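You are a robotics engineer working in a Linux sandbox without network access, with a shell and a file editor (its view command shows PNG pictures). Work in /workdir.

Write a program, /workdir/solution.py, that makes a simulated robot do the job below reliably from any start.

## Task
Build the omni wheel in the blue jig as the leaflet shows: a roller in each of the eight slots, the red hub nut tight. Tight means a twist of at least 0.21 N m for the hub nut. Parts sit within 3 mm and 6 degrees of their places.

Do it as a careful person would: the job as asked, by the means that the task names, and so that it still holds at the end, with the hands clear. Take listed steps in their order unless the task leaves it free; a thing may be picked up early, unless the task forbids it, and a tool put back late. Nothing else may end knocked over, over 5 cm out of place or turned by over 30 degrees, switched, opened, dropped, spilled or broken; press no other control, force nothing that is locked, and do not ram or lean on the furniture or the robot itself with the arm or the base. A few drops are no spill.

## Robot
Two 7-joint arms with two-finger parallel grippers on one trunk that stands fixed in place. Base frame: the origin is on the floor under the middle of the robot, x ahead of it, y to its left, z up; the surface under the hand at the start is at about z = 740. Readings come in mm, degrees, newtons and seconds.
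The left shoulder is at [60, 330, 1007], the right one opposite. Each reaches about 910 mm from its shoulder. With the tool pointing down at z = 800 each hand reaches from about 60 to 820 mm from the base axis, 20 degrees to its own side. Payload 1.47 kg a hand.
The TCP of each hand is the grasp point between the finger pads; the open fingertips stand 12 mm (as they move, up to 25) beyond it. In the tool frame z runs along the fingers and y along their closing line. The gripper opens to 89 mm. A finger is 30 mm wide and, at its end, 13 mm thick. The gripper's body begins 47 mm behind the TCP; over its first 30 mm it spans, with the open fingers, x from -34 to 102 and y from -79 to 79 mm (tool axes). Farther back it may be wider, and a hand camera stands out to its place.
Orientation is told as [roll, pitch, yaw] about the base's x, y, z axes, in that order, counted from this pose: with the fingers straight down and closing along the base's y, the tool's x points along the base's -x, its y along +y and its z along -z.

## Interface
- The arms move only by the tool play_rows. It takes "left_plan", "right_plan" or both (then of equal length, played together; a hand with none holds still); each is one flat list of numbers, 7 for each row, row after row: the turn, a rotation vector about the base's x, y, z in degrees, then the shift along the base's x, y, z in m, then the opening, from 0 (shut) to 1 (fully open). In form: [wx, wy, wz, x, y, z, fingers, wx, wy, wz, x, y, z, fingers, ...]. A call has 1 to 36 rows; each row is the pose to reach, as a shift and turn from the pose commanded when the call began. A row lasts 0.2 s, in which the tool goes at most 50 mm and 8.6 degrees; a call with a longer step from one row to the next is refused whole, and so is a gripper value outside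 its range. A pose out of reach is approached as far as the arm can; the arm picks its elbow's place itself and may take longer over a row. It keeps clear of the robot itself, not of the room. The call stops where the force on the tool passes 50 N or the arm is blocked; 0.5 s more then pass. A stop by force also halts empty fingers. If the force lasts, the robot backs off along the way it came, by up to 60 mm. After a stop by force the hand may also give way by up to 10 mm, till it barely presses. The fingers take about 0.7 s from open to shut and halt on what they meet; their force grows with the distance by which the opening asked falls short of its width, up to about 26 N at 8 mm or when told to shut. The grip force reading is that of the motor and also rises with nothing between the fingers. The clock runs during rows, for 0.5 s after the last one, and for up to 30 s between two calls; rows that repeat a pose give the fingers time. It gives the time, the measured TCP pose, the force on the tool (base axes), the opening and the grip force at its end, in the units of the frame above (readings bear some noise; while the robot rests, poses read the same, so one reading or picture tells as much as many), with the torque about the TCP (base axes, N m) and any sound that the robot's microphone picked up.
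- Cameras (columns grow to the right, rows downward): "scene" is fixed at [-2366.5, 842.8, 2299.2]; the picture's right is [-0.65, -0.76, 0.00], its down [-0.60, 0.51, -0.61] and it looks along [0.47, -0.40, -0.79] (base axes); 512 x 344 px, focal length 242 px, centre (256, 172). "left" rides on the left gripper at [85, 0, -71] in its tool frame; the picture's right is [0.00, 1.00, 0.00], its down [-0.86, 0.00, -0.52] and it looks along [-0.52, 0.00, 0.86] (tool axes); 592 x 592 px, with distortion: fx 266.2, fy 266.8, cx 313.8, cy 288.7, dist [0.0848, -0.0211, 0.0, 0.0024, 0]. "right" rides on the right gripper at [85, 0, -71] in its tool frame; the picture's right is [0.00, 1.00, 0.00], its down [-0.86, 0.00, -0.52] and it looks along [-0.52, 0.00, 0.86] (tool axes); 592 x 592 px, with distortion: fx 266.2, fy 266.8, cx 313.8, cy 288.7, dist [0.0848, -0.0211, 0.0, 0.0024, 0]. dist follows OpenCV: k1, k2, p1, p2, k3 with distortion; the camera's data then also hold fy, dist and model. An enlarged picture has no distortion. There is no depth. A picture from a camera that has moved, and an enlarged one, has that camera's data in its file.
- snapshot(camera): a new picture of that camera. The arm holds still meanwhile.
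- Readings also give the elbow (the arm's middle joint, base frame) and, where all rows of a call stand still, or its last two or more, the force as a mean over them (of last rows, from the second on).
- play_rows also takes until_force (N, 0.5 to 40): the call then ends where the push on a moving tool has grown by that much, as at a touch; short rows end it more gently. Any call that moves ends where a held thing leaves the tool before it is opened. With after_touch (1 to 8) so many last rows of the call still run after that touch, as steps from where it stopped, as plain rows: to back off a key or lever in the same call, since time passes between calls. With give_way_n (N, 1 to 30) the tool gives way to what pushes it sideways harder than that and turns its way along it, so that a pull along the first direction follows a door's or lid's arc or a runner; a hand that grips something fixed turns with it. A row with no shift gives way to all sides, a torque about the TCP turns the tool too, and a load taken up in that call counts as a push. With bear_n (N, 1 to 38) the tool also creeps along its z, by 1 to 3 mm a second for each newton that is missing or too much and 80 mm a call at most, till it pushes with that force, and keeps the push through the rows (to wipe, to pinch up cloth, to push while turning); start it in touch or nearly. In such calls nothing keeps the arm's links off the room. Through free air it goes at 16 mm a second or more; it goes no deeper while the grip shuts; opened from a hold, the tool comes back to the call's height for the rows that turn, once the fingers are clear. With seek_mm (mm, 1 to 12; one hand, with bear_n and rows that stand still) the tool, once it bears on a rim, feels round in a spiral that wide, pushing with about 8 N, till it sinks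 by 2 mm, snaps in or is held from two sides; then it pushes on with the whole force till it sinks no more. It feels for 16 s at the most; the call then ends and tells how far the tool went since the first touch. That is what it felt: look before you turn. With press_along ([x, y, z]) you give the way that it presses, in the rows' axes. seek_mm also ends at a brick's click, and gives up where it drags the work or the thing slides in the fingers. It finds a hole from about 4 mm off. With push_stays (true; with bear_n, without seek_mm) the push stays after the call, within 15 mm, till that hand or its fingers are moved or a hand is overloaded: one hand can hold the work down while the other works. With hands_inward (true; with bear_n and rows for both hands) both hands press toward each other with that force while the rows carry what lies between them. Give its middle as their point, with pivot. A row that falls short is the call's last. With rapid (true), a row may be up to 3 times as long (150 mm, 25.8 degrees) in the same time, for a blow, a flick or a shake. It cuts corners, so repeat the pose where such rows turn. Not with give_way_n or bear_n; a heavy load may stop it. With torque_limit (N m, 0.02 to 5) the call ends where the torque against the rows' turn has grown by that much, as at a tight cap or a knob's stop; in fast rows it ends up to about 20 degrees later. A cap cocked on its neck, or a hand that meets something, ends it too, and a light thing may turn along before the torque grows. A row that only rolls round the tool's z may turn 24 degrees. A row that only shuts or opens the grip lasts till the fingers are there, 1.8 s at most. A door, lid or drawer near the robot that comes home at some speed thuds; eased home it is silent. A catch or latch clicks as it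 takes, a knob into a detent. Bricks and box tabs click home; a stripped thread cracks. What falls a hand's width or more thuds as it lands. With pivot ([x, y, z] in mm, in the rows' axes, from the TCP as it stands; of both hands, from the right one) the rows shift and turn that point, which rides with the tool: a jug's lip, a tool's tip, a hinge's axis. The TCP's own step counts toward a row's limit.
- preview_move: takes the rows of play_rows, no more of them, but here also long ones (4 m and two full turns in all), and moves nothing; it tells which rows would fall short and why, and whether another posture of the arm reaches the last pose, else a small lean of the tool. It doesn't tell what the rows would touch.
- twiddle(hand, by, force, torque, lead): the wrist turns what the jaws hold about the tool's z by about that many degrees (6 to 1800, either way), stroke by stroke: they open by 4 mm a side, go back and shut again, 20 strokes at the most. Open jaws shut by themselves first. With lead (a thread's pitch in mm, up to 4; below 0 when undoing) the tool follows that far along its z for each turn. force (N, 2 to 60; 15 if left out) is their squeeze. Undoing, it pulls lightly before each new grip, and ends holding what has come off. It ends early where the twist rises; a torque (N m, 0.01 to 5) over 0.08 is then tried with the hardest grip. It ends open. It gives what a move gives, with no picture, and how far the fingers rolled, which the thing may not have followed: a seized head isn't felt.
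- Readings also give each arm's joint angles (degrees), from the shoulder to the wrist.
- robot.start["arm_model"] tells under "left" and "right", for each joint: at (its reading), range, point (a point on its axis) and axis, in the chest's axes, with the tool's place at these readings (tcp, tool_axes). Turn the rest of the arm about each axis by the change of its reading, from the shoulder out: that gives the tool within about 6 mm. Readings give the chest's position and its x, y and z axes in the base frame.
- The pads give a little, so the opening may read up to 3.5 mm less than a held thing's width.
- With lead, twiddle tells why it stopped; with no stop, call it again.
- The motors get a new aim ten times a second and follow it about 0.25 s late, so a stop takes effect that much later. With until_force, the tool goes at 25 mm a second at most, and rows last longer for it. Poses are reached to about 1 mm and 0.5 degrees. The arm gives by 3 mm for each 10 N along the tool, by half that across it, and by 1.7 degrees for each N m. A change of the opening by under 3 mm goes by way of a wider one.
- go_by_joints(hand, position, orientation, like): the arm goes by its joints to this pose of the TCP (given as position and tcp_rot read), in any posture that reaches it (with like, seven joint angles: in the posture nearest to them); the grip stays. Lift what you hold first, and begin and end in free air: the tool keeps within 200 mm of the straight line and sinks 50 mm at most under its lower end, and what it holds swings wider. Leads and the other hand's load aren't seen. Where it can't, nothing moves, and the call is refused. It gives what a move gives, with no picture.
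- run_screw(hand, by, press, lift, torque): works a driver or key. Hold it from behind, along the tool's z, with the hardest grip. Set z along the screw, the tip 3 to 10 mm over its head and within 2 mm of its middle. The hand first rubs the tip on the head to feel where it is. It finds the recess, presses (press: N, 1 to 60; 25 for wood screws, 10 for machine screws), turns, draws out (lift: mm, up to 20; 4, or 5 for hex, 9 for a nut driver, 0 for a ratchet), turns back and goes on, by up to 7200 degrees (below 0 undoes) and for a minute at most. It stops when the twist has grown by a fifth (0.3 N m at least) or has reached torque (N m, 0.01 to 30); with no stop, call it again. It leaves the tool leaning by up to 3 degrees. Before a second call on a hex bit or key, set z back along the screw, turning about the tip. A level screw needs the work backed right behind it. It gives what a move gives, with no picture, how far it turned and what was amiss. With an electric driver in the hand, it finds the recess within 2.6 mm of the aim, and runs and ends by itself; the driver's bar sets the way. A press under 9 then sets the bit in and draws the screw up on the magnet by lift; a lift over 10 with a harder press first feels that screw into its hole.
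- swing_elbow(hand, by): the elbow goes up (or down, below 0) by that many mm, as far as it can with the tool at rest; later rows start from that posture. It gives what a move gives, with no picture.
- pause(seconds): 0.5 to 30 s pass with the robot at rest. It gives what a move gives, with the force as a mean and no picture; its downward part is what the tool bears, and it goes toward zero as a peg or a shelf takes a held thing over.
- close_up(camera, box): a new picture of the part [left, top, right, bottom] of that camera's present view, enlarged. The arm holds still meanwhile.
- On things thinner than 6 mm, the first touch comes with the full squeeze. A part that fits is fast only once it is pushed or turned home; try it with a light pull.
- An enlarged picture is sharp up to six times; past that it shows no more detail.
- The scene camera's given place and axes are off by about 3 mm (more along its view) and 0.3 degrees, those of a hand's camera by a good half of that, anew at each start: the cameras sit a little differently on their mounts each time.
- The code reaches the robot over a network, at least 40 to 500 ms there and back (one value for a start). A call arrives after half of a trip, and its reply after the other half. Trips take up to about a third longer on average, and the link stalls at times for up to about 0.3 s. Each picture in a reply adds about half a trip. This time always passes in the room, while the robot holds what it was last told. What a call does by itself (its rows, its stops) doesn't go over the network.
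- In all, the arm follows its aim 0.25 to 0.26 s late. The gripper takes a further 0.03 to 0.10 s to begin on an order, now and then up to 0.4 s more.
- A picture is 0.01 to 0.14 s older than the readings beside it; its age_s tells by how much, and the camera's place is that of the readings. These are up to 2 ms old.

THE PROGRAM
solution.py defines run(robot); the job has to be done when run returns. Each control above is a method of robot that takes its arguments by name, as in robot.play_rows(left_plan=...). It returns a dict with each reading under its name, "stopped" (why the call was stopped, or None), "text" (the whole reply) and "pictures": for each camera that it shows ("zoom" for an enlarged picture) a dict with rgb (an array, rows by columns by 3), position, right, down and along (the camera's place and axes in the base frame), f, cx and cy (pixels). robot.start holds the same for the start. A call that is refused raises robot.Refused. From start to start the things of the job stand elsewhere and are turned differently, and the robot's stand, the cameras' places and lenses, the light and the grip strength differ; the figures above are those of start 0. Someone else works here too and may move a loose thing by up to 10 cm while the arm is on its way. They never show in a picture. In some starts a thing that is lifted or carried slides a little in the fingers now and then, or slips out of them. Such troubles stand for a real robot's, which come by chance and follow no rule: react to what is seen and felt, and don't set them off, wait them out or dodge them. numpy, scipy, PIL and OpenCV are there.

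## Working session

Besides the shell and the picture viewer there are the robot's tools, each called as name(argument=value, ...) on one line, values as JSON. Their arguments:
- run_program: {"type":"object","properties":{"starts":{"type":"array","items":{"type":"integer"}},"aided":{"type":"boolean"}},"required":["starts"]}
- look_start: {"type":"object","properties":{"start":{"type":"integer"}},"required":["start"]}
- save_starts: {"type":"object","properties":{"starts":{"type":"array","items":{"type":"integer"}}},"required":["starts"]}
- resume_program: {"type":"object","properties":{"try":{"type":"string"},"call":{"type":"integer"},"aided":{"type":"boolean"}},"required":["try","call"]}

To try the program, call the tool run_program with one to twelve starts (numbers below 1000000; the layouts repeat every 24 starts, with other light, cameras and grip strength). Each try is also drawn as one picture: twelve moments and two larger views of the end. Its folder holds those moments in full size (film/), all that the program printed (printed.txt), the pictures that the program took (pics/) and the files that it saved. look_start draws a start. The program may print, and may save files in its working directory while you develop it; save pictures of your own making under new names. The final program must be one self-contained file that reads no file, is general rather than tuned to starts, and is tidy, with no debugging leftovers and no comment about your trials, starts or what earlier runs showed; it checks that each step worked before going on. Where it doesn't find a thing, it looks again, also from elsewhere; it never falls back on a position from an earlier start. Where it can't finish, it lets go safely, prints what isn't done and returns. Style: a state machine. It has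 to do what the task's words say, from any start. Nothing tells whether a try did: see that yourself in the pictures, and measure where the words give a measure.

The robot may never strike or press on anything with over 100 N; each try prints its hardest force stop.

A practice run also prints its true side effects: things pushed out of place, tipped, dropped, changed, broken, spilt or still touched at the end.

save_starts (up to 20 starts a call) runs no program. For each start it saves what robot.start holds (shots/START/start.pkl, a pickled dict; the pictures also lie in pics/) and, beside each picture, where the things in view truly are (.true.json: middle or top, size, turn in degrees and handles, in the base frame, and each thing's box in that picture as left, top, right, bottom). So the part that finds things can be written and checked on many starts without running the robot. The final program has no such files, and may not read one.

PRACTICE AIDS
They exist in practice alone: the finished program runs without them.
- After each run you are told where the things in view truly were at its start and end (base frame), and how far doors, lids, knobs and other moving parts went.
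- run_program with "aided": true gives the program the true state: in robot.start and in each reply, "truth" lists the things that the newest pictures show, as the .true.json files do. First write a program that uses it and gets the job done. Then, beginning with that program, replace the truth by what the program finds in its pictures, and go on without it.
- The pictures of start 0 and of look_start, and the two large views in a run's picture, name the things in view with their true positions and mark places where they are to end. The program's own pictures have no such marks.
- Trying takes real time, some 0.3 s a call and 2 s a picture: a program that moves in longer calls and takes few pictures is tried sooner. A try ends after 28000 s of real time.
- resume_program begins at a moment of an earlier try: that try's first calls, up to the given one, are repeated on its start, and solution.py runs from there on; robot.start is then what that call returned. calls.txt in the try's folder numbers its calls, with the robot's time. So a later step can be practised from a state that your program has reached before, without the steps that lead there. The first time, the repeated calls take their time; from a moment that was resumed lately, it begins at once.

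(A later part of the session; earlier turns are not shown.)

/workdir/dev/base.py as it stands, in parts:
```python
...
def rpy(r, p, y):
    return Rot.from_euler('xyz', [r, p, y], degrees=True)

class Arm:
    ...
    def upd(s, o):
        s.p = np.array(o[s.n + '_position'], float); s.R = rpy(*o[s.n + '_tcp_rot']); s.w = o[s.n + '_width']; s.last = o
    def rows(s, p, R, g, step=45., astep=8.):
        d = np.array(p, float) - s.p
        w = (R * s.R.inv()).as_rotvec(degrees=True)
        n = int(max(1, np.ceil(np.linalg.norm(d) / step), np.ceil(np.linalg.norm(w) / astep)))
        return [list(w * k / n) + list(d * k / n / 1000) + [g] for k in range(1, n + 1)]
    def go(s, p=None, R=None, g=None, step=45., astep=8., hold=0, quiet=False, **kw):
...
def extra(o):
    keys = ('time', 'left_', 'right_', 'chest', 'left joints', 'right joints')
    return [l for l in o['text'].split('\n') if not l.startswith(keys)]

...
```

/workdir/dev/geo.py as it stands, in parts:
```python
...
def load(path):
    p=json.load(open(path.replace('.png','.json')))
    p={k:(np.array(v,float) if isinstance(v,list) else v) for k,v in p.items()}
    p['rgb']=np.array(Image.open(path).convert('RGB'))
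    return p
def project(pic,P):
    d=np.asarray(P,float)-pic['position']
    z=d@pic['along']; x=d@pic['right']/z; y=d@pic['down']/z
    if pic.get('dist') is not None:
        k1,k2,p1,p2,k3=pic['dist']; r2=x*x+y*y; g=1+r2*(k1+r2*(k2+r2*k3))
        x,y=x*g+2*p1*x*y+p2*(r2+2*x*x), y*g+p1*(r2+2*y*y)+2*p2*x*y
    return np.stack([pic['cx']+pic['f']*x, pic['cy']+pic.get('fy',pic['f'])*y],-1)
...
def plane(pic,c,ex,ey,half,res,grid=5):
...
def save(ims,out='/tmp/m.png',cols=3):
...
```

```bash
cd /workdir; cat > /tmp/a.py <<'E'
import sys,pickle; sys.path.insert(0,'/workdir/dev')
from geo import *
from scipy.spatial.transform import Rotation as Rot
np.set_printoptions(linewidth=200,suppress=True)
for h in ('left','right'):
    D=[]
    for s in range(24):
        st=pickle.load(open(f'shots/{s}/start.pkl','rb')); p=st['pictures'][h]
        R=Rot.from_euler('xyz',st[h+'_tcp_rot'],degrees=True).inv()
        am=st['arm_model'][h]
        D.append(np.r_[R.apply(p['position']-st[h+'_position']),R.apply(p['along']),R.apply(p['right']),p['f'],p['cx'],p['cy'],p['dist'][0], np.array(am['tcp'])+[0,0,1007]-st[h+'_position'],p['position']-am['tcp']-[0,0,1007]])
    D=np.array(D);print(h,D.mean(0).round(4),'\n',D.std(0).round(4))
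E
python3 /tmp/a.py
```

```text
left [-84.9      0.1397  69.9833   0.5173  -0.0002  -0.8558   0.0006   1.       0.0001 266.2    313.8    288.7      0.0848  -0.0542   0.15    -0.0208 -84.8458   0.0083  70.0042] 
 [0.5315 0.4847 0.2075 0.0009 0.001  0.0005 0.001  0.     0.0009 0.     0.     0.     0.     0.104  0.1258 0.1224 0.4778 0.4949 0.1338]
right [-85.2313   0.1964  71.4457   0.5175  -0.0001  -0.8557   0.0002   1.       0.     266.2    313.8    288.7      0.0848   0.0875   0.1458   0.0125 -85.3292   0.1125  71.4208] 
 [0.6338 0.6055 0.2392 0.0009 0.001  0.0005 0.0012 0.     0.001  0.     0.     0.     0.     0.113  0.1117 0.0832 0.6315 0.5563 0.2101]
```

```bash
cd /workdir; cat > /tmp/x.py <<'E'
def run(robot):
    L = Arm(robot, 'left'); Rr = Arm(robot, 'right')
    a = L.rows([620, 230, 1020], rpy(0, -8, 20), 1); b = Rr.rows([620, -230, 1020], rpy(0, -8, -20), 1)
    n = max(len(a), len(b)) + 1
    a += [a[-1]] * (n - len(a)); b += [b[-1]] * (n - len(b))
    o = robot.play_rows(left_plan=[float(v) for r in a for v in r], right_plan=[float(v) for r in b for v in r])
    print(o['left_position'], o['right_position'], o['left_joint angles'], o['right_joint angles'], extra(o))
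    log = [robot.snapshot(camera=c) for c in ('left', 'right')]
    pickle.dump(log, open('survey.pkl', 'wb'))
E
cat dev/base.py /tmp/x.py > solution.py
```

```text
(no output)
```

run_program(starts=[0,1,2,3,4,5,6,7,8,9,10,11], aided=true)

```text
start 0: the program ran to its end; ended at 2 s after 3 calls; force stops 0; side effects: none; picture: runs/006_start0/film.png
truly, at the start (base frame, mm): lower spoke plate middle [581.0, -4.0, 766.0], turned -58.0 degrees; upper spoke plate middle [581.0, 156.0, 748.0], turned 59.0 degrees; wheel roller middle [538.0, -123.0, 761.0], turned 7.0 degrees; wheel roller middle [544.0, -167.0, 761.0], turned 7.0 degrees; wheel roller middle [549.0, -211.0, 761.0], turned 7.0 degrees; wheel roller middle [555.0, -254.0, 761.0], turned 7.0 degrees; wheel roller middle [666.0, -126.0, 761.0], turned 13.0 degrees; wheel roller middle [676.0, -169.0, 761.0], turned 13.0 degrees; wheel roller middle [686.0, -212.0, 761.0], turned 13.0 degrees; wheel roller middle [696.0, -255.0, 761.0], turned 13.0 degrees; hub nut middle [717.0, 331.0, 746.0], turned -79.0 degrees; roller rack middle [546.0, -189.0, 751.0], turned -83.0 degrees; roller rack middle [681.0, -191.0, 751.0], turned -77.0 degrees; leaflet middle [968.0, -79.0, 873.0], turned -70.0 degrees
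truly, at the end (base frame, mm): lower spoke plate middle [581.0, -4.0, 766.0], turned -58.0 degrees; upper spoke plate middle [581.0, 156.0, 748.0], turned 59.0 degrees; wheel roller middle [538.0, -123.0, 761.0], turned 7.0 degrees; wheel roller middle [544.0, -167.0, 761.0], turned 7.0 degrees; wheel roller middle [549.0, -211.0, 761.0], turned 7.0 degrees; wheel roller middle [555.0, -254.0, 761.0], turned 7.0 degrees; wheel roller middle [666.0, -126.0, 761.0], turned 13.0 degrees; wheel roller middle [676.0, -169.0, 761.0], turned 13.0 degrees; wheel roller middle [686.0, -212.0, 761.0], turned 13.0 degrees; wheel roller middle [696.0, -255.0, 761.0], turned 13.0 degrees; hub nut middle [717.0, 331.0, 746.0], turned -79.0 degrees; roller rack middle [681.0, -191.0, 751.0], turned -77.0 degrees; roller rack middle [546.0, -189.0, 751.0], turned -83.0 degrees; orange ball middle [835.0, 312.0, 765.0], turned 157.0 degrees; ball dish middle [835.0, 312.0, 749.0], turned -107.0 degrees; leaflet middle [968.0, -79.0, 873.0], turned -70.0 degrees
[619.6, 229.9, 1019.6] [619.9, -229.4, 1020.2] [30.1, 13.1, -20.8, 94.8, 0.6, 66.1, -150.3] [-47.7, 33.9, 78.7, 92.6, -40.5, 77.0, -124.3] []

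start 1: the program ran to its end; ended at 4 s after 3 calls; force stops 0; side effects: none; picture: runs/006_start1/film.png
truly, at the start (base frame, mm): lower spoke plate middle [592.0, 6.0, 766.0], turned -51.0 degrees; upper spoke plate middle [632.0, 226.0, 748.0], turned 103.0 degrees; wheel roller middle [586.0, -275.0, 761.0], turned -17.0 degrees; wheel roller middle [573.0, -317.0, 761.0], turned -17.0 degrees; wheel roller middle [560.0, -359.0, 761.0], turned -17.0 degrees; wheel roller middle [547.0, -401.0, 761.0], turned -17.0 degrees; wheel roller middle [709.0, -280.0, 761.0], turned -11.0 degrees; wheel roller middle [700.0, -323.0, 761.0], turned -11.0 degrees; wheel roller middle [692.0, -366.0, 761.0], turned -11.0 degrees; wheel roller middle [683.0, -409.0, 761.0], turned -11.0 degrees; hub nut middle [740.0, 43.0, 746.0], turned 1.0 degrees; roller rack middle [566.0, -338.0, 751.0], turned -107.0 degrees; roller rack middle [696.0, -345.0, 751.0], turned -101.0 degrees
truly, at the end (base frame, mm): lower spoke plate middle [592.0, 6.0, 766.0], turned -51.0 degrees; upper spoke plate middle [632.0, 226.0, 748.0], turned 103.0 degrees; wheel roller middle [586.0, -275.0, 761.0], turned -17.0 degrees; wheel roller middle [573.0, -317.0, 761.0], turned -17.0 degrees; wheel roller middle [560.0, -359.0, 761.0], turned -17.0 degrees; wheel roller middle [547.0, -401.0, 761.0], turned -17.0 degrees; wheel roller middle [709.0, -280.0, 761.0], turned -11.0 degrees; wheel roller middle [700.0, -323.0, 761.0], turned -11.0 degrees; wheel roller middle [692.0, -366.0, 761.0], turned -11.0 degrees; wheel roller middle [683.0, -409.0, 761.0], turned -11.0 degrees; hub nut middle [740.0, 43.0, 746.0], turned 1.0 degrees; roller rack middle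 [566.0, -338.0, 751.0], turned -107.0 degrees; roller rack middle [696.0, -345.0, 751.0], turned -101.0 degrees; leaflet middle [877.0, -119.0, 873.0], turned -89.0 degrees; orange ball middle [918.0, 218.0, 765.0], turned 164.0 degrees; ball dish middle [918.0, 218.0, 749.0], turned -100.0 degrees
[618.8, 230.8, 1020.3] [619.3, -229.7, 1020.5] [17.1, 12.1, -6.1, 95.1, -3.4, 66.0, -147.6] [-108.8, -60.1, 79.3, 90.2, 60.1, 91.3, 175.6] []

start 2: the program ran to its end; ended at 3 s after 3 calls; force stops 0; side effects: none; picture: runs/006_start2/film.png
truly, at the start (base frame, mm): lower spoke plate middle [569.0, 221.0, 766.0], turned 165.0 degrees; upper spoke plate middle [551.0, 35.0, 748.0], turned -123.0 degrees; wheel roller middle [570.0, -146.0, 761.0], turned 9.0 degrees; wheel roller middle [577.0, -189.0, 761.0], turned 9.0 degrees; wheel roller middle [584.0, -232.0, 761.0], turned 9.0 degrees; wheel roller middle [592.0, -276.0, 761.0], turned 9.0 degrees; wheel roller middle [713.0, -113.0, 761.0], turned 14.0 degrees; wheel roller middle [723.0, -156.0, 761.0], turned 14.0 degrees; wheel roller middle [734.0, -198.0, 761.0], turned 14.0 degrees; wheel roller middle [745.0, -241.0, 761.0], turned 14.0 degrees; hub nut middle [742.0, 308.0, 746.0], turned 101.0 degrees; roller rack middle [581.0, -211.0, 751.0], turned -81.0 degrees; roller rack middle [729.0, -177.0, 751.0], turned -76.0 degrees
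truly, at the end (base frame, mm): lower spoke plate middle [569.0, 221.0, 766.0], turned 165.0 degrees; upper spoke plate middle [551.0, 35.0, 748.0], turned -123.0 degrees; wheel roller middle [570.0, -146.0, 761.0], turned 9.0 degrees; wheel roller middle [577.0, -189.0, 761.0], turned 9.0 degrees; wheel roller middle [584.0, -232.0, 761.0], turned 9.0 degrees; wheel roller middle [592.0, -276.0, 761.0], turned 9.0 degrees; wheel roller middle [713.0, -113.0, 761.0], turned 14.0 degrees; wheel roller middle [723.0, -156.0, 761.0], turned 14.0 degrees; wheel roller middle [734.0, -198.0, 761.0], turned 14.0 degrees; wheel roller middle [745.0, -241.0, 761.0], turned 14.0 degrees; hub nut middle [742.0, 308.0, 746.0], turned 101.0 degrees; roller rack middle [581.0, -211.0, 751.0], turned -81.0 degrees; roller rack middle [729.0, -177.0, 751.0], turned -76.0 degrees; orange ball middle [805.0, 214.0, 765.0], turned 163.0 degrees; ball dish middle [805.0, 214.0, 749.0], turned -102.0 degrees
[620.9, 229.5, 1021.2] [620.2, -230.0, 1020.1] [30.4, 13.3, -21.2, 94.3, 0.9, 66.4, -150.3] [65.8, 25.2, -66.5, 93.6, 21.2, 69.5, -163.4] []

start 3: the program ran to its end; ended at 4 s after 3 calls; force stops 0; side effects: none; picture: runs/006_start3/film.png
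truly, at the start (base frame, mm): lower spoke plate middle [638.0, -67.0, 766.0], turned 85.0 degrees; upper spoke plate middle [802.0, -72.0, 748.0], turned -116.0 degrees; wheel roller middle [606.0, -271.0, 761.0], turned -16.0 degrees; wheel roller middle [594.0, -314.0, 761.0], turned -16.0 degrees; wheel roller middle [582.0, -356.0, 761.0], turned -16.0 degrees; wheel roller middle [569.0, -398.0, 761.0], turned -16.0 degrees; wheel roller middle [747.0, -355.0, 761.0], turned 3.0 degrees; wheel roller middle [749.0, -399.0, 761.0], turned 3.0 degrees; wheel roller middle [751.0, -443.0, 761.0], turned 3.0 degrees; wheel roller middle [753.0, -487.0, 761.0], turned 3.0 degrees; roller rack middle [588.0, -335.0, 751.0], turned -106.0 degrees; roller rack middle [750.0, -421.0, 751.0], turned -87.0 degrees
truly, at the end (base frame, mm): lower spoke plate middle [638.0, -67.0, 766.0], turned 85.0 degrees; upper spoke plate middle [802.0, -72.0, 748.0], turned -116.0 degrees; wheel roller middle [606.0, -271.0, 761.0], turned -16.0 degrees; wheel roller middle [594.0, -314.0, 761.0], turned -16.0 degrees; wheel roller middle [582.0, -356.0, 761.0], turned -16.0 degrees; wheel roller middle [569.0, -398.0, 761.0], turned -16.0 degrees; wheel roller middle [747.0, -355.0, 761.0], turned 3.0 degrees; wheel roller middle [749.0, -399.0, 761.0], turned 3.0 degrees; wheel roller middle [751.0, -443.0, 761.0], turned 3.0 degrees; wheel roller middle [753.0, -487.0, 761.0], turned 3.0 degrees; hub nut middle [700.0, 304.0, 746.0], turned 25.0 degrees; orange ball middle [699.0, 121.0, 765.0], turned 136.0 degrees; roller rack middle [588.0, -335.0, 751.0], turned -106.0 degrees; ball dish middle [699.0, 121.0, 749.0], turned -128.0 degrees; roller rack middle [750.0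, -421.0, 751.0], turned -87.0 degrees; leaflet middle [990.0, -76.0, 873.0], turned -89.0 degrees
[620.5, 230.9, 1019.8] [619.8, -230.4, 1019.5] [20.5, 12.5, -10.1, 94.9, -2.0, 65.9, -148.5] [-108.6, -60.2, 79.3, 90.7, 60.4, 90.8, 175.7] []

start 4: the program ran to its end; ended at 3 s after 3 calls; force stops 0; side effects: none; picture: runs/006_start4/film.png
truly, at the start (base frame, mm): lower spoke plate middle [552.0, -59.0, 766.0], turned 93.0 degrees; upper spoke plate middle [617.0, 130.0, 748.0], turned 41.0 degrees; wheel roller middle [651.0, -170.0, 761.0], turned 0.0 degrees; wheel roller middle [651.0, -214.0, 761.0], turned 0.0 degrees; wheel roller middle [650.0, -258.0, 761.0], turned 0.0 degrees; wheel roller middle [650.0, -302.0, 761.0], turned 0.0 degrees; wheel roller middle [744.0, -98.0, 761.0], turned -4.0 degrees; wheel roller middle [741.0, -142.0, 761.0], turned -4.0 degrees; wheel roller middle [738.0, -186.0, 761.0], turned -4.0 degrees; wheel roller middle [735.0, -230.0, 761.0], turned -4.0 degrees; roller rack middle [650.0, -237.0, 751.0], turned -90.0 degrees
truly, at the end (base frame, mm): lower spoke plate middle [552.0, -59.0, 766.0], turned 93.0 degrees; upper spoke plate middle [617.0, 130.0, 748.0], turned 41.0 degrees; wheel roller middle [651.0, -170.0, 761.0], turned 0.0 degrees; wheel roller middle [651.0, -214.0, 761.0], turned 0.0 degrees; wheel roller middle [650.0, -258.0, 761.0], turned 0.0 degrees; wheel roller middle [650.0, -302.0, 761.0], turned 0.0 degrees; wheel roller middle [744.0, -98.0, 761.0], turned -4.0 degrees; wheel roller middle [741.0, -142.0, 761.0], turned -4.0 degrees; wheel roller middle [738.0, -186.0, 761.0], turned -4.0 degrees; wheel roller middle [735.0, -230.0, 761.0], turned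 -4.0 degrees; hub nut middle [706.0, 431.0, 746.0], turned -114.0 degrees; roller rack middle [650.0, -237.0, 751.0], turned -90.0 degrees; roller rack middle [740.0, -165.0, 751.0], turned -94.0 degrees; orange ball middle [773.0, 338.0, 765.0], turned 168.0 degrees; ball dish middle [773.0, 338.0, 749.0], turned -96.0 degrees; leaflet middle [954.0, -42.0, 873.0], turned -72.0 degrees
[619.5, 229.2, 1018.9] [619.1, -229.8, 1020.0] [30.5, 13.2, -21.1, 94.8, 0.6, 66.2, -150.1] [66.1, 24.5, -66.4, 94.3, 20.7, 68.9, -163.3] []

start 5: the program ran to its end; ended at 3 s after 3 calls; force stops 0; side effects: none; picture: runs/006_start5/film.png
truly, at the start (base frame, mm): lower spoke plate middle [579.0, 19.0, 766.0], turned 142.0 degrees; upper spoke plate middle [618.0, 206.0, 748.0], turned 14.0 degrees; wheel roller middle [533.0, -133.0, 761.0], turned -2.0 degrees; wheel roller middle [532.0, -177.0, 761.0], turned -2.0 degrees; wheel roller middle [531.0, -221.0, 761.0], turned -2.0 degrees; wheel roller middle [529.0, -265.0, 761.0], turned -2.0 degrees; wheel roller middle [721.0, -238.0, 761.0], turned -29.0 degrees; wheel roller middle [700.0, -277.0, 761.0], turned -29.0 degrees; wheel roller middle [679.0, -316.0, 761.0], turned -29.0 degrees; wheel roller middle [658.0, -354.0, 761.0], turned -29.0 degrees; hub nut middle [613.0, 327.0, 746.0], turned 61.0 degrees; roller rack middle [531.0, -200.0, 751.0], turned -92.0 degrees; roller rack middle [689.0, -297.0, 751.0], turned -119.0 degrees
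truly, at the end (base frame, mm): lower spoke plate middle [579.0, 19.0, 766.0], turned 142.0 degrees; upper spoke plate middle [618.0, 206.0, 748.0], turned 14.0 degrees; wheel roller middle [533.0, -133.0, 761.0], turned -2.0 degrees; wheel roller middle [532.0, -177.0, 761.0], turned -2.0 degrees; wheel roller middle [531.0, -221.0, 761.0], turned -2.0 degrees; wheel roller middle [529.0, -265.0, 761.0], turned -2.0 degrees; wheel roller middle [721.0, -238.0, 761.0], turned -29.0 degrees; wheel roller middle [700.0, -277.0, 761.0], turned -29.0 degrees; wheel roller middle [679.0, -316.0, 761.0], turned -29.0 degrees; wheel roller middle [658.0, -354.0, 761.0], turned -29.0 degrees; hub nut middle [613.0, 327.0, 746.0], turned 61.0 degrees; roller rack middle [531.0, -200.0, 751.0], turned -92.0 degrees; roller rack middle [689.0, -297.0, 751.0], turned -119.0 degrees; orange ball middle [799.0, 333.0, 765.0], turned 160.0 degrees; ball dish middle [799.0, 333.0, 749.0], turned -104.0 degrees; leaflet middle [962.0, -134.0, 873.0], turned -100.0 degrees
[618.6, 229.8, 1018.1] [619.4, -229.2, 1021.0] [24.8, 12.5, -14.7, 95.2, -1.0, 65.8, -148.9] [137.3, -25.0, -112.8, 93.5, -29.7, 72.0, -130.7] []

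start 6: the program ran to its end; ended at 2 s after 3 calls; force stops 0; side effects: none; picture: runs/006_start6/film.png
truly, at the start (base frame, mm): lower spoke plate middle [604.0, -56.0, 766.0], turned 177.0 degrees; upper spoke plate middle [651.0, 181.0, 748.0], turned -162.0 degrees; wheel roller middle [642.0, -243.0, 761.0], turned -4.0 degrees; wheel roller middle [639.0, -287.0, 761.0], turned -4.0 degrees; wheel roller middle [636.0, -330.0, 761.0], turned -4.0 degrees; wheel roller middle [633.0, -374.0, 761.0], turned -4.0 degrees; wheel roller middle [727.0, -149.0, 761.0], turned 24.0 degrees; wheel roller middle [745.0, -189.0, 761.0], turned 24.0 degrees; wheel roller middle [763.0, -229.0, 761.0], turned 24.0 degrees; wheel roller middle [781.0, -269.0, 761.0], turned 24.0 degrees; hub nut middle [804.0, 24.0, 746.0], turned 49.0 degrees; roller rack middle [638.0, -309.0, 751.0], turned -94.0 degrees; orange ball middle [714.0, 339.0, 765.0], turned -160.0 degrees
truly, at the end (base frame, mm): lower spoke plate middle [604.0, -56.0, 766.0], turned 177.0 degrees; upper spoke plate middle [651.0, 181.0, 748.0], turned -162.0 degrees; wheel roller middle [642.0, -243.0, 761.0], turned -4.0 degrees; wheel roller middle [639.0, -287.0, 761.0], turned -4.0 degrees; wheel roller middle [636.0, -330.0, 761.0], turned -4.0 degrees; wheel roller middle [633.0, -374.0, 761.0], turned -4.0 degrees; wheel roller middle [727.0, -149.0, 761.0], turned 24.0 degrees; wheel roller middle [745.0, -189.0, 761.0], turned 24.0 degrees; wheel roller middle [763.0, -229.0, 761.0], turned 24.0 degrees; wheel roller middle [781.0, -269.0, 761.0], turned 24.0 degrees; hub nut middle [804.0, 24.0, 746.0], turned 49.0 degrees; roller rack middle [638.0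, -309.0, 751.0], turned -94.0 degrees; orange ball middle [714.0, 339.0, 765.0], turned -160.0 degrees; roller rack middle [754.0, -209.0, 751.0], turned -66.0 degrees; ball dish middle [714.0, 339.0, 749.0], turned -65.0 degrees
[619.4, 231.0, 1019.5] [619.8, -230.8, 1020.1] [29.8, 12.8, -20.5, 95.2, 0.6, 65.8, -150.2] [136.8, -25.7, -112.0, 93.4, -30.7, 72.4, -130.1] []

start 7: the program ran to its end; ended at 3 s after 3 calls; force stops 0; side effects: none; picture: runs/006_start7/film.png
truly, at the start (base frame, mm): lower spoke plate middle [590.0, -54.0, 766.0], turned -44.0 degrees; upper spoke plate middle [593.0, 113.0, 748.0], turned -143.0 degrees; wheel roller middle [551.0, -260.0, 761.0], turned 4.0 degrees; wheel roller middle [554.0, -304.0, 761.0], turned 4.0 degrees; wheel roller middle [558.0, -348.0, 761.0], turned 4.0 degrees; wheel roller middle [561.0, -392.0, 761.0], turned 4.0 degrees; wheel roller middle [801.0, -192.0, 761.0], turned -24.0 degrees; wheel roller middle [783.0, -233.0, 761.0], turned -24.0 degrees; wheel roller middle [765.0, -273.0, 761.0], turned -24.0 degrees; wheel roller middle [748.0, -313.0, 761.0], turned -24.0 degrees; hub nut middle [722.0, 192.0, 746.0], turned -75.0 degrees; roller rack middle [556.0, -326.0, 751.0], turned -86.0 degrees
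truly, at the end (base frame, mm): lower spoke plate middle [590.0, -54.0, 766.0], turned -44.0 degrees; upper spoke plate middle [593.0, 113.0, 748.0], turned -143.0 degrees; wheel roller middle [551.0, -260.0, 761.0], turned 4.0 degrees; wheel roller middle [554.0, -304.0, 761.0], turned 4.0 degrees; wheel roller middle [558.0, -348.0, 761.0], turned 4.0 degrees; wheel roller middle [561.0, -392.0, 761.0], turned 4.0 degrees; wheel roller middle [801.0, -192.0, 761.0], turned -24.0 degrees; wheel roller middle [783.0, -233.0, 761.0], turned -24.0 degrees; wheel roller middle [765.0, -273.0, 761.0], turned -24.0 degrees; wheel roller middle [748.0, -313.0, 761.0], turned -24.0 degrees; hub nut middle [722.0, 192.0, 746.0], turned -75.0 degrees; roller rack middle [556.0, -326.0, 751.0], turned -86.0 degrees; roller rack middle [774.0, -253.0, 751.0], turned -114.0 degrees; orange ball middle [815.0, 226.0, 765.0], turned 163.0 degrees; ball dish middle [815.0, 226.0, 749.0], turned -102.0 degrees
[620.0, 231.2, 1019.3] [620.2, -230.3, 1019.5] [17.4, 12.3, -6.5, 94.9, -3.0, 66.0, -147.8] [136.3, -26.7, -110.8, 93.1, -31.7, 72.9, -129.4] []

start 8: the program ran to its end; ended at 2 s after 3 calls; force stops 0; side effects: none; picture: runs/006_start8/film.png
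truly, at the start (base frame, mm): lower spoke plate middle [594.0, 0.0, 766.0], turned -48.0 degrees; upper spoke plate middle [580.0, 192.0, 748.0], turned 3.0 degrees; wheel roller middle [645.0, -211.0, 761.0], turned -23.0 degrees; wheel roller middle [627.0, -251.0, 761.0], turned -23.0 degrees; wheel roller middle [610.0, -292.0, 761.0], turned -23.0 degrees; wheel roller middle [593.0, -332.0, 761.0], turned -23.0 degrees; wheel roller middle [754.0, -200.0, 761.0], turned 7.0 degrees; wheel roller middle [759.0, -244.0, 761.0], turned 7.0 degrees; wheel roller middle [764.0, -288.0, 761.0], turned 7.0 degrees; wheel roller middle [769.0, -332.0, 761.0], turned 7.0 degrees; hub nut middle [835.0, 277.0, 746.0], turned 65.0 degrees; roller rack middle [619.0, -272.0, 751.0], turned -113.0 degrees
truly, at the end (base frame, mm): lower spoke plate middle [594.0, 0.0, 766.0], turned -48.0 degrees; upper spoke plate middle [580.0, 192.0, 748.0], turned 3.0 degrees; wheel roller middle [645.0, -211.0, 761.0], turned -23.0 degrees; wheel roller middle [627.0, -251.0, 761.0], turned -23.0 degrees; wheel roller middle [610.0, -292.0, 761.0], turned -23.0 degrees; wheel roller middle [593.0, -332.0, 761.0], turned -23.0 degrees; wheel roller middle [754.0, -200.0, 761.0], turned 7.0 degrees; wheel roller middle [759.0, -244.0, 761.0], turned 7.0 degrees; wheel roller middle [764.0, -288.0, 761.0], turned 7.0 degrees; wheel roller middle [769.0, -332.0, 761.0], turned 7.0 degrees; hub nut middle [835.0, 277.0, 746.0], turned 65.0 degrees; roller rack middle [619.0, -272.0, 751.0], turned -113.0 degrees; roller rack middle [762.0, -266.0, 751.0], turned -83.0 degrees; orange ball middle [832.0, 167.0, 765.0], turned 171.0 degrees; ball dish middle [832.0, 167.0, 749.0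], turned -94.0 degrees; leaflet middle [1003.0, -170.0, 873.0], turned -108.0 degrees
[620.0, 230.4, 1022.6] [622.1, -227.4, 1021.0] [17.2, 12.2, -6.2, 94.6, -2.9, 66.2, -148.0] [64.7, 24.8, -64.9, 93.1, 20.4, 69.4, -162.9] []

start 9: the program ran to its end; ended at 4 s after 3 calls; force stops 0; side effects: none; picture: runs/006_start9/film.png
truly, at the start (base frame, mm): lower spoke plate middle [764.0, 253.0, 766.0], turned 4.0 degrees; upper spoke plate middle [560.0, 98.0, 748.0], turned -49.0 degrees; wheel roller middle [583.0, -134.0, 761.0], turned 16.0 degrees; wheel roller middle [595.0, -176.0, 761.0], turned 16.0 degrees; wheel roller middle [607.0, -219.0, 761.0], turned 16.0 degrees; wheel roller middle [619.0, -261.0, 761.0], turned 16.0 degrees; wheel roller middle [797.0, -86.0, 761.0], turned -30.0 degrees; wheel roller middle [775.0, -124.0, 761.0], turned -30.0 degrees; wheel roller middle [753.0, -162.0, 761.0], turned -30.0 degrees; wheel roller middle [731.0, -201.0, 761.0], turned -30.0 degrees; hub nut middle [706.0, 151.0, 746.0], turned -154.0 degrees; roller rack middle [601.0, -198.0, 751.0], turned -74.0 degrees; orange ball middle [693.0, 402.0, 765.0], turned 179.0 degrees; ball dish middle [693.0, 402.0, 749.0], turned -86.0 degrees
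truly, at the end (base frame, mm): lower spoke plate middle [764.0, 253.0, 766.0], turned 4.0 degrees; upper spoke plate middle [560.0, 98.0, 748.0], turned -49.0 degrees; wheel roller middle [583.0, -134.0, 761.0], turned 16.0 degrees; wheel roller middle [595.0, -176.0, 761.0], turned 16.0 degrees; wheel roller middle [607.0, -219.0, 761.0], turned 16.0 degrees; wheel roller middle [619.0, -261.0, 761.0], turned 16.0 degrees; wheel roller middle [797.0, -86.0, 761.0], turned -30.0 degrees; wheel roller middle [775.0, -124.0, 761.0], turned -30.0 degrees; wheel roller middle [753.0, -162.0, 761.0], turned -30.0 degrees; wheel roller middle [731.0, -201.0, 761.0], turned -30.0 degrees; hub nut middle [706.0, 151.0, 746.0], turned -154.0 degrees; roller rack middle [601.0, -198.0, 751.0], turned -74.0 degrees; orange ball middle [693.0, 402.0, 765.0], turned 179.0 degrees; roller rack middle [764.0, -144.0, 751.0], turned -120.0 degrees; ball dish middle [693.0, 402.0, 749.0], turned -86.0 degrees; leaflet middle [967.0, 59.0, 873.0], turned -90.0 degrees
[622.2, 228.9, 1018.0] [618.6, -230.7, 1022.5] [30.2, 13.7, -21.0, 94.4, 1.2, 65.9, -150.5] [66.4, 24.4, -66.7, 94.1, 20.3, 69.1, -163.2] []

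start 10: the program ran to its end; ended at 3 s after 3 calls; force stops 0; side effects: none; picture: runs/006_start10/film.png
truly, at the start (base frame, mm): lower spoke plate middle [562.0, -58.0, 766.0], turned 156.0 degrees; upper spoke plate middle [716.0, -6.0, 748.0], turned 72.0 degrees; wheel roller middle [638.0, -289.0, 761.0], turned -26.0 degrees; wheel roller middle [620.0, -329.0, 761.0], turned -26.0 degrees; wheel roller middle [601.0, -369.0, 761.0], turned -26.0 degrees; wheel roller middle [582.0, -408.0, 761.0], turned -26.0 degrees; wheel roller middle [797.0, -339.0, 761.0], turned -28.0 degrees; wheel roller middle [776.0, -378.0, 761.0], turned -28.0 degrees; wheel roller middle [755.0, -416.0, 761.0], turned -28.0 degrees; wheel roller middle [734.0, -455.0, 761.0], turned -28.0 degrees; hub nut middle [738.0, 123.0, 746.0], turned -120.0 degrees; roller rack middle [610.0, -349.0, 751.0], turned -116.0 degrees
truly, at the end (base frame, mm): lower spoke plate middle [562.0, -58.0, 766.0], turned 156.0 degrees; upper spoke plate middle [716.0, -6.0, 748.0], turned 72.0 degrees; wheel roller middle [638.0, -289.0, 761.0], turned -26.0 degrees; wheel roller middle [620.0, -329.0, 761.0], turned -26.0 degrees; wheel roller middle [601.0, -369.0, 761.0], turned -26.0 degrees; wheel roller middle [582.0, -408.0, 761.0], turned -26.0 degrees; wheel roller middle [797.0, -339.0, 761.0], turned -28.0 degrees; wheel roller middle [776.0, -378.0, 761.0], turned -28.0 degrees; wheel roller middle [755.0, -416.0, 761.0], turned -28.0 degrees; wheel roller middle [734.0, -455.0, 761.0], turned -28.0 degrees; hub nut middle [738.0, 123.0, 746.0], turned -120.0 degrees; roller rack middle [610.0, -349.0, 751.0], turned -116.0 degrees; roller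 rack middle [765.0, -397.0, 751.0], turned -118.0 degrees; orange ball middle [882.0, 193.0, 765.0], turned -164.0 degrees; ball dish middle [882.0, 193.0, 749.0], turned -68.0 degrees; leaflet middle [986.0, -102.0, 873.0], turned -102.0 degrees
[621.6, 230.9, 1020.8] [620.8, -227.2, 1020.6] [10.7, 12.6, 1.1, 94.3, -5.0, 66.4, -146.6] [131.4, -44.9, -91.1, 90.8, -52.1, 84.8, -118.5] []

start 11: the program ran to its end; ended at 4 s after 3 calls; force stops 0; side effects: none; picture: runs/006_start11/film.png
truly, at the start (base frame, mm): lower spoke plate middle [591.0, 125.0, 766.0], turned -125.0 degrees; upper spoke plate middle [777.0, 9.0, 748.0], turned -18.0 degrees; wheel roller middle [553.0, -208.0, 761.0], turned 1.0 degrees; wheel roller middle [554.0, -252.0, 761.0], turned 1.0 degrees; wheel roller middle [554.0, -296.0, 761.0], turned 1.0 degrees; wheel roller middle [555.0, -340.0, 761.0], turned 1.0 degrees; wheel roller middle [704.0, -251.0, 761.0], turned -18.0 degrees; wheel roller middle [691.0, -293.0, 761.0], turned -18.0 degrees; wheel roller middle [677.0, -335.0, 761.0], turned -18.0 degrees; wheel roller middle [664.0, -377.0, 761.0], turned -18.0 degrees; hub nut middle [570.0, -127.0, 746.0], turned -173.0 degrees; roller rack middle [554.0, -274.0, 751.0], turned -89.0 degrees; roller rack middle [684.0, -314.0, 751.0], turned -108.0 degrees
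truly, at the end (base frame, mm): lower spoke plate middle [591.0, 125.0, 766.0], turned -125.0 degrees; upper spoke plate middle [777.0, 9.0, 748.0], turned -18.0 degrees; wheel roller middle [553.0, -208.0, 761.0], turned 1.0 degrees; wheel roller middle [554.0, -252.0, 761.0], turned 1.0 degrees; wheel roller middle [554.0, -296.0, 761.0], turned 1.0 degrees; wheel roller middle [555.0, -340.0, 761.0], turned 1.0 degrees; wheel roller middle [704.0, -251.0, 761.0], turned -18.0 degrees; wheel roller middle [691.0, -293.0, 761.0], turned -18.0 degrees; wheel roller middle [677.0, -335.0, 761.0], turned -18.0 degrees; wheel roller middle [664.0, -377.0, 761.0], turned -18.0 degrees; hub nut middle [570.0, -127.0, 746.0], turned -173.0 degrees; roller rack middle [554.0, -274.0, 751.0], turned -89.0 degrees; roller rack middle [684.0, -314.0, 751.0], turned -108.0 degrees; orange ball middle [864.0, 220.0, 765.0], turned -163.0 degrees; ball dish middle [864.0, 220.0, 749.0], turned -68.0 degrees; leaflet middle [959.0, -160.0, 873.0], turned -90.0 degrees
[620.7, 229.4, 1018.7] [620.7, -230.6, 1022.6] [13.5, 12.5, -2.0, 94.7, -3.9, 66.0, -147.4] [-109.3, -60.4, 79.0, 89.7, 60.6, 91.8, 175.6] []
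```

```bash
cd /workdir; cat > /tmp/a.py <<'E'
import sys,pickle; sys.path.insert(0,'/workdir/dev')
from geo import *
ims=[]
for s in (1,3,6):
    log=pickle.load(open(f'runs/006_start{s}/survey.pkl','rb'))
    for o,c,y in zip(log[::-1],('right','left'),(-200,200)):
        p=o['pictures'][c]
        X,Y=np.meshgrid(np.arange(450,1050,1.3),np.arange(y-420,y+420,1.3),indexing='ij')
        uv=project(p,np.dstack([X,Y,0*X+745])).astype(np.float32)
        ims.append(cv2.remap(p['rgb'],uv[...,0],uv[...,1],cv2.INTER_LINEAR))
save(ims,cols=2)
E
python3 /tmp/a.py
```

```text
(no output)
```

View /tmp/m.png

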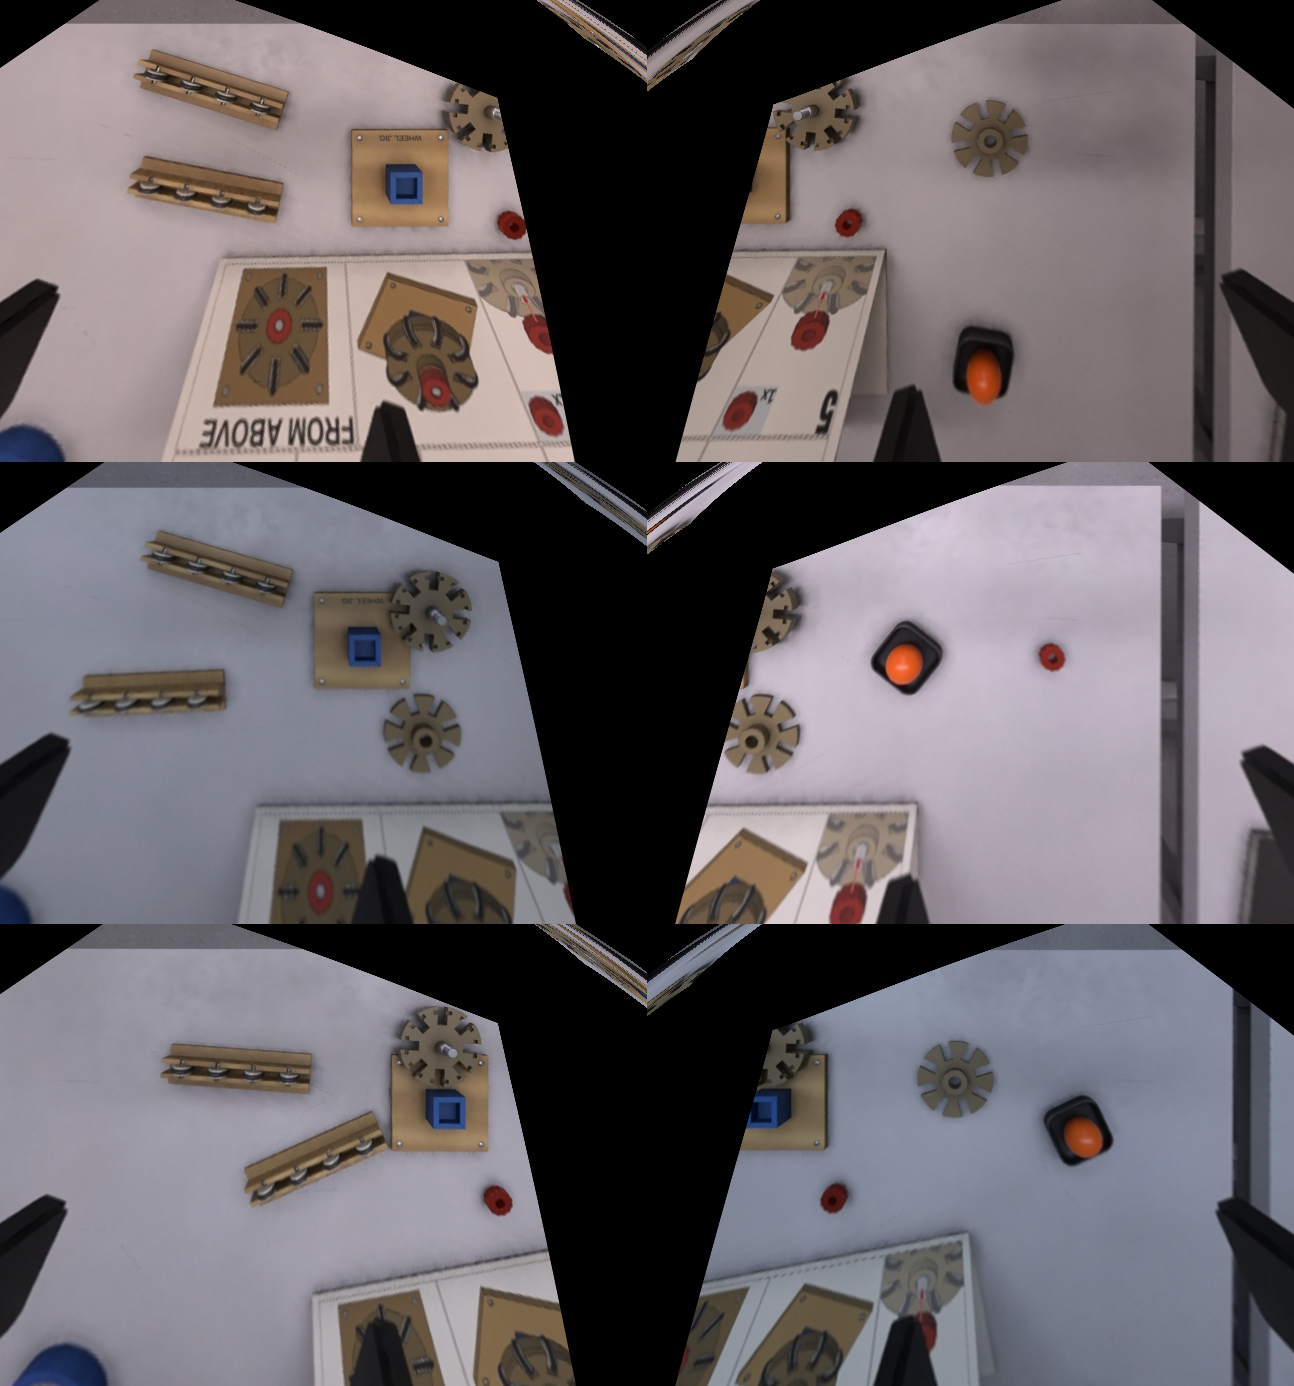

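```bash
cd /workdir; cat > /tmp/x.py <<'E'
import sys
def run(robot):
    sys.stdout = open('log.txt', 'w')
    L = Arm(robot, 'left'); Rr = Arm(robot, 'right')
    for A, s in ((L, 1), (Rr, -1)):
        o = robot.go_by_joints(hand=A.n, position=[540, 170 * s, 1080], orientation=[0, -10, 10 * s], like=[30 * s * s, 5, -10, 100, 0, 70, -150])
        A.upd(o); print(o['text'])
    log = [robot.snapshot(camera=c) for c in ('left', 'right')]
    pickle.dump(log, open('survey.pkl', 'wb'))
    Rr.go([480, -330, 900], rpy(0, -55, 0)); 
    L.go([500, 100, 900], rpy(0, 0, 10), g=0.25)
    Rr.go([560, -330, 900], rpy(0, -20, -20)); 
    Rr.go([500, -280, 900], rpy(0, -30, -100));
    Rr.go([500, -280, 900], rpy(0, -30, -200));
    Rr.go([500, -200, 950], rpy(0, -55, -270)); 
    log = []
    for yaw, g in ((0, .25), (90, .25), (90, 1)):
        o = L.go([500, 100, 900], rpy(0, 0, yaw), g=g, hold=3)
        p = robot.close_up(camera='right', box=[180, 110, 450, 380])
        log.append((o, p))
    pickle.dump(log, open('hand.pkl', 'wb'))
    L.go([560, 400, 850], rpy(0, 0, 90), g=.12)
    for pitch, roll in ((0, 0), (10, 0), (20, 0), (-20, 0), (30, 0), (0, 8)):
        R = rpy(roll, pitch, 90)
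        L.go([560, 400, 775], R, hold=2, quiet=True)
        o = L.go([560, 400, 755], R, step=1.5, until_force=3, quiet=True); print('   touch', pitch, roll, L.p, L.w, o['left_contact_force'])
        L.go([560, 400, 785], R, quiet=True)
    sys.stdout.close(); sys.stdout = sys.__stdout__
E
cat dev/base.py /tmp/x.py > solution.py
```

```text
(no output)
```

run_program(starts=[11])

```text
start 11: the program ran to its end; ended at 76 s after 35 calls; force stops 0; side effects: none; picture: runs/007_start11/film.png
truly, at the start (base frame, mm): lower spoke plate middle [591.0, 125.0, 766.0], turned -125.0 degrees; upper spoke plate middle [777.0, 9.0, 748.0], turned -18.0 degrees; wheel roller middle [553.0, -208.0, 761.0], turned 1.0 degrees; wheel roller middle [554.0, -252.0, 761.0], turned 1.0 degrees; wheel roller middle [554.0, -296.0, 761.0], turned 1.0 degrees; wheel roller middle [555.0, -340.0, 761.0], turned 1.0 degrees; wheel roller middle [704.0, -251.0, 761.0], turned -18.0 degrees; wheel roller middle [691.0, -293.0, 761.0], turned -18.0 degrees; wheel roller middle [677.0, -335.0, 761.0], turned -18.0 degrees; wheel roller middle [664.0, -377.0, 761.0], turned -18.0 degrees; hub nut middle [570.0, -127.0, 746.0], turned -173.0 degrees; roller rack middle [554.0, -274.0, 751.0], turned -89.0 degrees; roller rack middle [684.0, -314.0, 751.0], turned -108.0 degrees
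truly, at the end (base frame, mm): lower spoke plate middle [591.0, 125.0, 766.0], turned -125.0 degrees; upper spoke plate middle [777.0, 9.0, 748.0], turned -18.0 degrees; wheel roller middle [704.0, -251.0, 761.0], turned -18.0 degrees; hub nut middle [570.0, -127.0, 746.0], turned -173.0 degrees; roller rack middle [554.0, -274.0, 751.0], turned -89.0 degrees; roller rack middle [684.0, -314.0, 751.0], turned -108.0 degrees; orange ball middle [864.0, 220.0, 765.0], turned -163.0 degrees; ball dish middle [864.0, 220.0, 749.0], turned -68.0 degrees; ball dish middle [770.0, 770.0, 749.0], turned -90.0 degrees
```

```bash
cd /workdir; grep -v -E "^(left_|right_|chest|time)" runs/007_start11/log.txt | cut -c1-250; grep "joint angles" runs/007_start11/log.txt; cat > /tmp/a.py <<'E'
import sys,pickle; sys.path.insert(0,'/workdir/dev')
from geo import *
log=pickle.load(open('runs/007_start11/hand.pkl','rb'))
ims=[]
for o,p in log:
    c=np.array(o['left_position'])
    ims.append(plane(p['pictures']['zoom'],c+[-0,0,60],[1,0,0],[0,0,-1],150,2.3,10))
save(ims)
E
python3 /tmp/a.py
```

```text
r go [ 480. -330.  900.] err [ 0.6  0.  -1.8] [ 0.3 -0.  -0.1] F [0.7, 0.4, 0.6] w 88.9 0.0 None t 13.9 []
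l go [500. 100. 900.] err [0.9 1.2 1.8] [0.  0.  0.2] F [0.0, 0.6, -0.1] w 21.6 0.1 None t 16.6 []
r go [ 560. -330.  900.] err [ 0.5 -0.3  0.9] [-0.3  0.3  0.2] F [-0.3, 0.2, -0.5] w 88.9 0.1 None t 18.9 []
r go [ 500. -280.  900.] err [-0.4 -0.3  0.6] [-0.5 -0.3 -0.4] F [0.0, 0.4, 0.1] w 88.9 0.2 None t 22.0 []
r go [ 500. -280.  900.] err [-0.8  0.7 -0.1] [-0.2 -0.3  0.4] F [-0.5, 1.1, 0.4] w 88.9 0.0 None t 25.6 []
r go [ 500. -200.  950.] err [ 0.5 -0.3 -1. ] [-0.1 -0.1 -0.6] F [0.4, 0.4, 0.3] w 88.9 0.1 None t 28.5 []
l go [500. 100. 900.] err [-0.3  0.9 -0.9] [ 0.   0.  -0.1] F [-0.6, -0.2, 1.1] w 21.6 0.0 None t 30.5 []
l go [500. 100. 900.] err [-0.7 -1.2 -0.2] [ 0.   0.  -0.2] F [-1.6, 0.3, -0.4] w 21.6 0.0 None t 35.1 []
l go [500. 100. 900.] err [-0.4  0.2 -0.2] [0.  0.  0.2] F [0.0, -0.1, 0.5] w 88.9 0.0 None t 37.4 []
l go [560. 400. 850.] err [ 2.9 -1.  -1.2] [ 0.1 -0.3 -0.1] F [0.2, -0.7, 0.3] w 10.4 0.1 None t 41.2 []
   touch 0 0 [558.6 400.5 765. ] 10.4 [0.0, 0.0, -0.1]
   touch 10 0 [559.5 400.  767.3] 10.4 [0.2, 0.2, 0.5]
   touch 20 0 [560.3 399.2 768.6] 10.4 [0.3, -0.6, 0.2]
   touch -20 0 [560.5 399.6 768.7] 10.4 [-0.3, -0.2, 0.1]
   touch 30 0 [561.5 401.  769.4] 10.4 [-0.2, -0.3, 0.8]
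   touch 0 8 [560.  399.  766.7] 10.4 [-0.2, 0.0, -0.1]
left_joint angles: [18.1, -1.8, 2.6, 103.0, -5.5, 70.4, -147.8]
right_joint angles: [-62.0, -19.3, 43.5, 119.4, 13.6, 75.3, 156.4]
left_joint angles: [18.2, -1.8, 2.6, 102.9, -5.5, 70.4, -147.7]
right_joint angles: [15.6, -2.0, 5.0, 103.1, -5.2, 70.3, -148.3]
```

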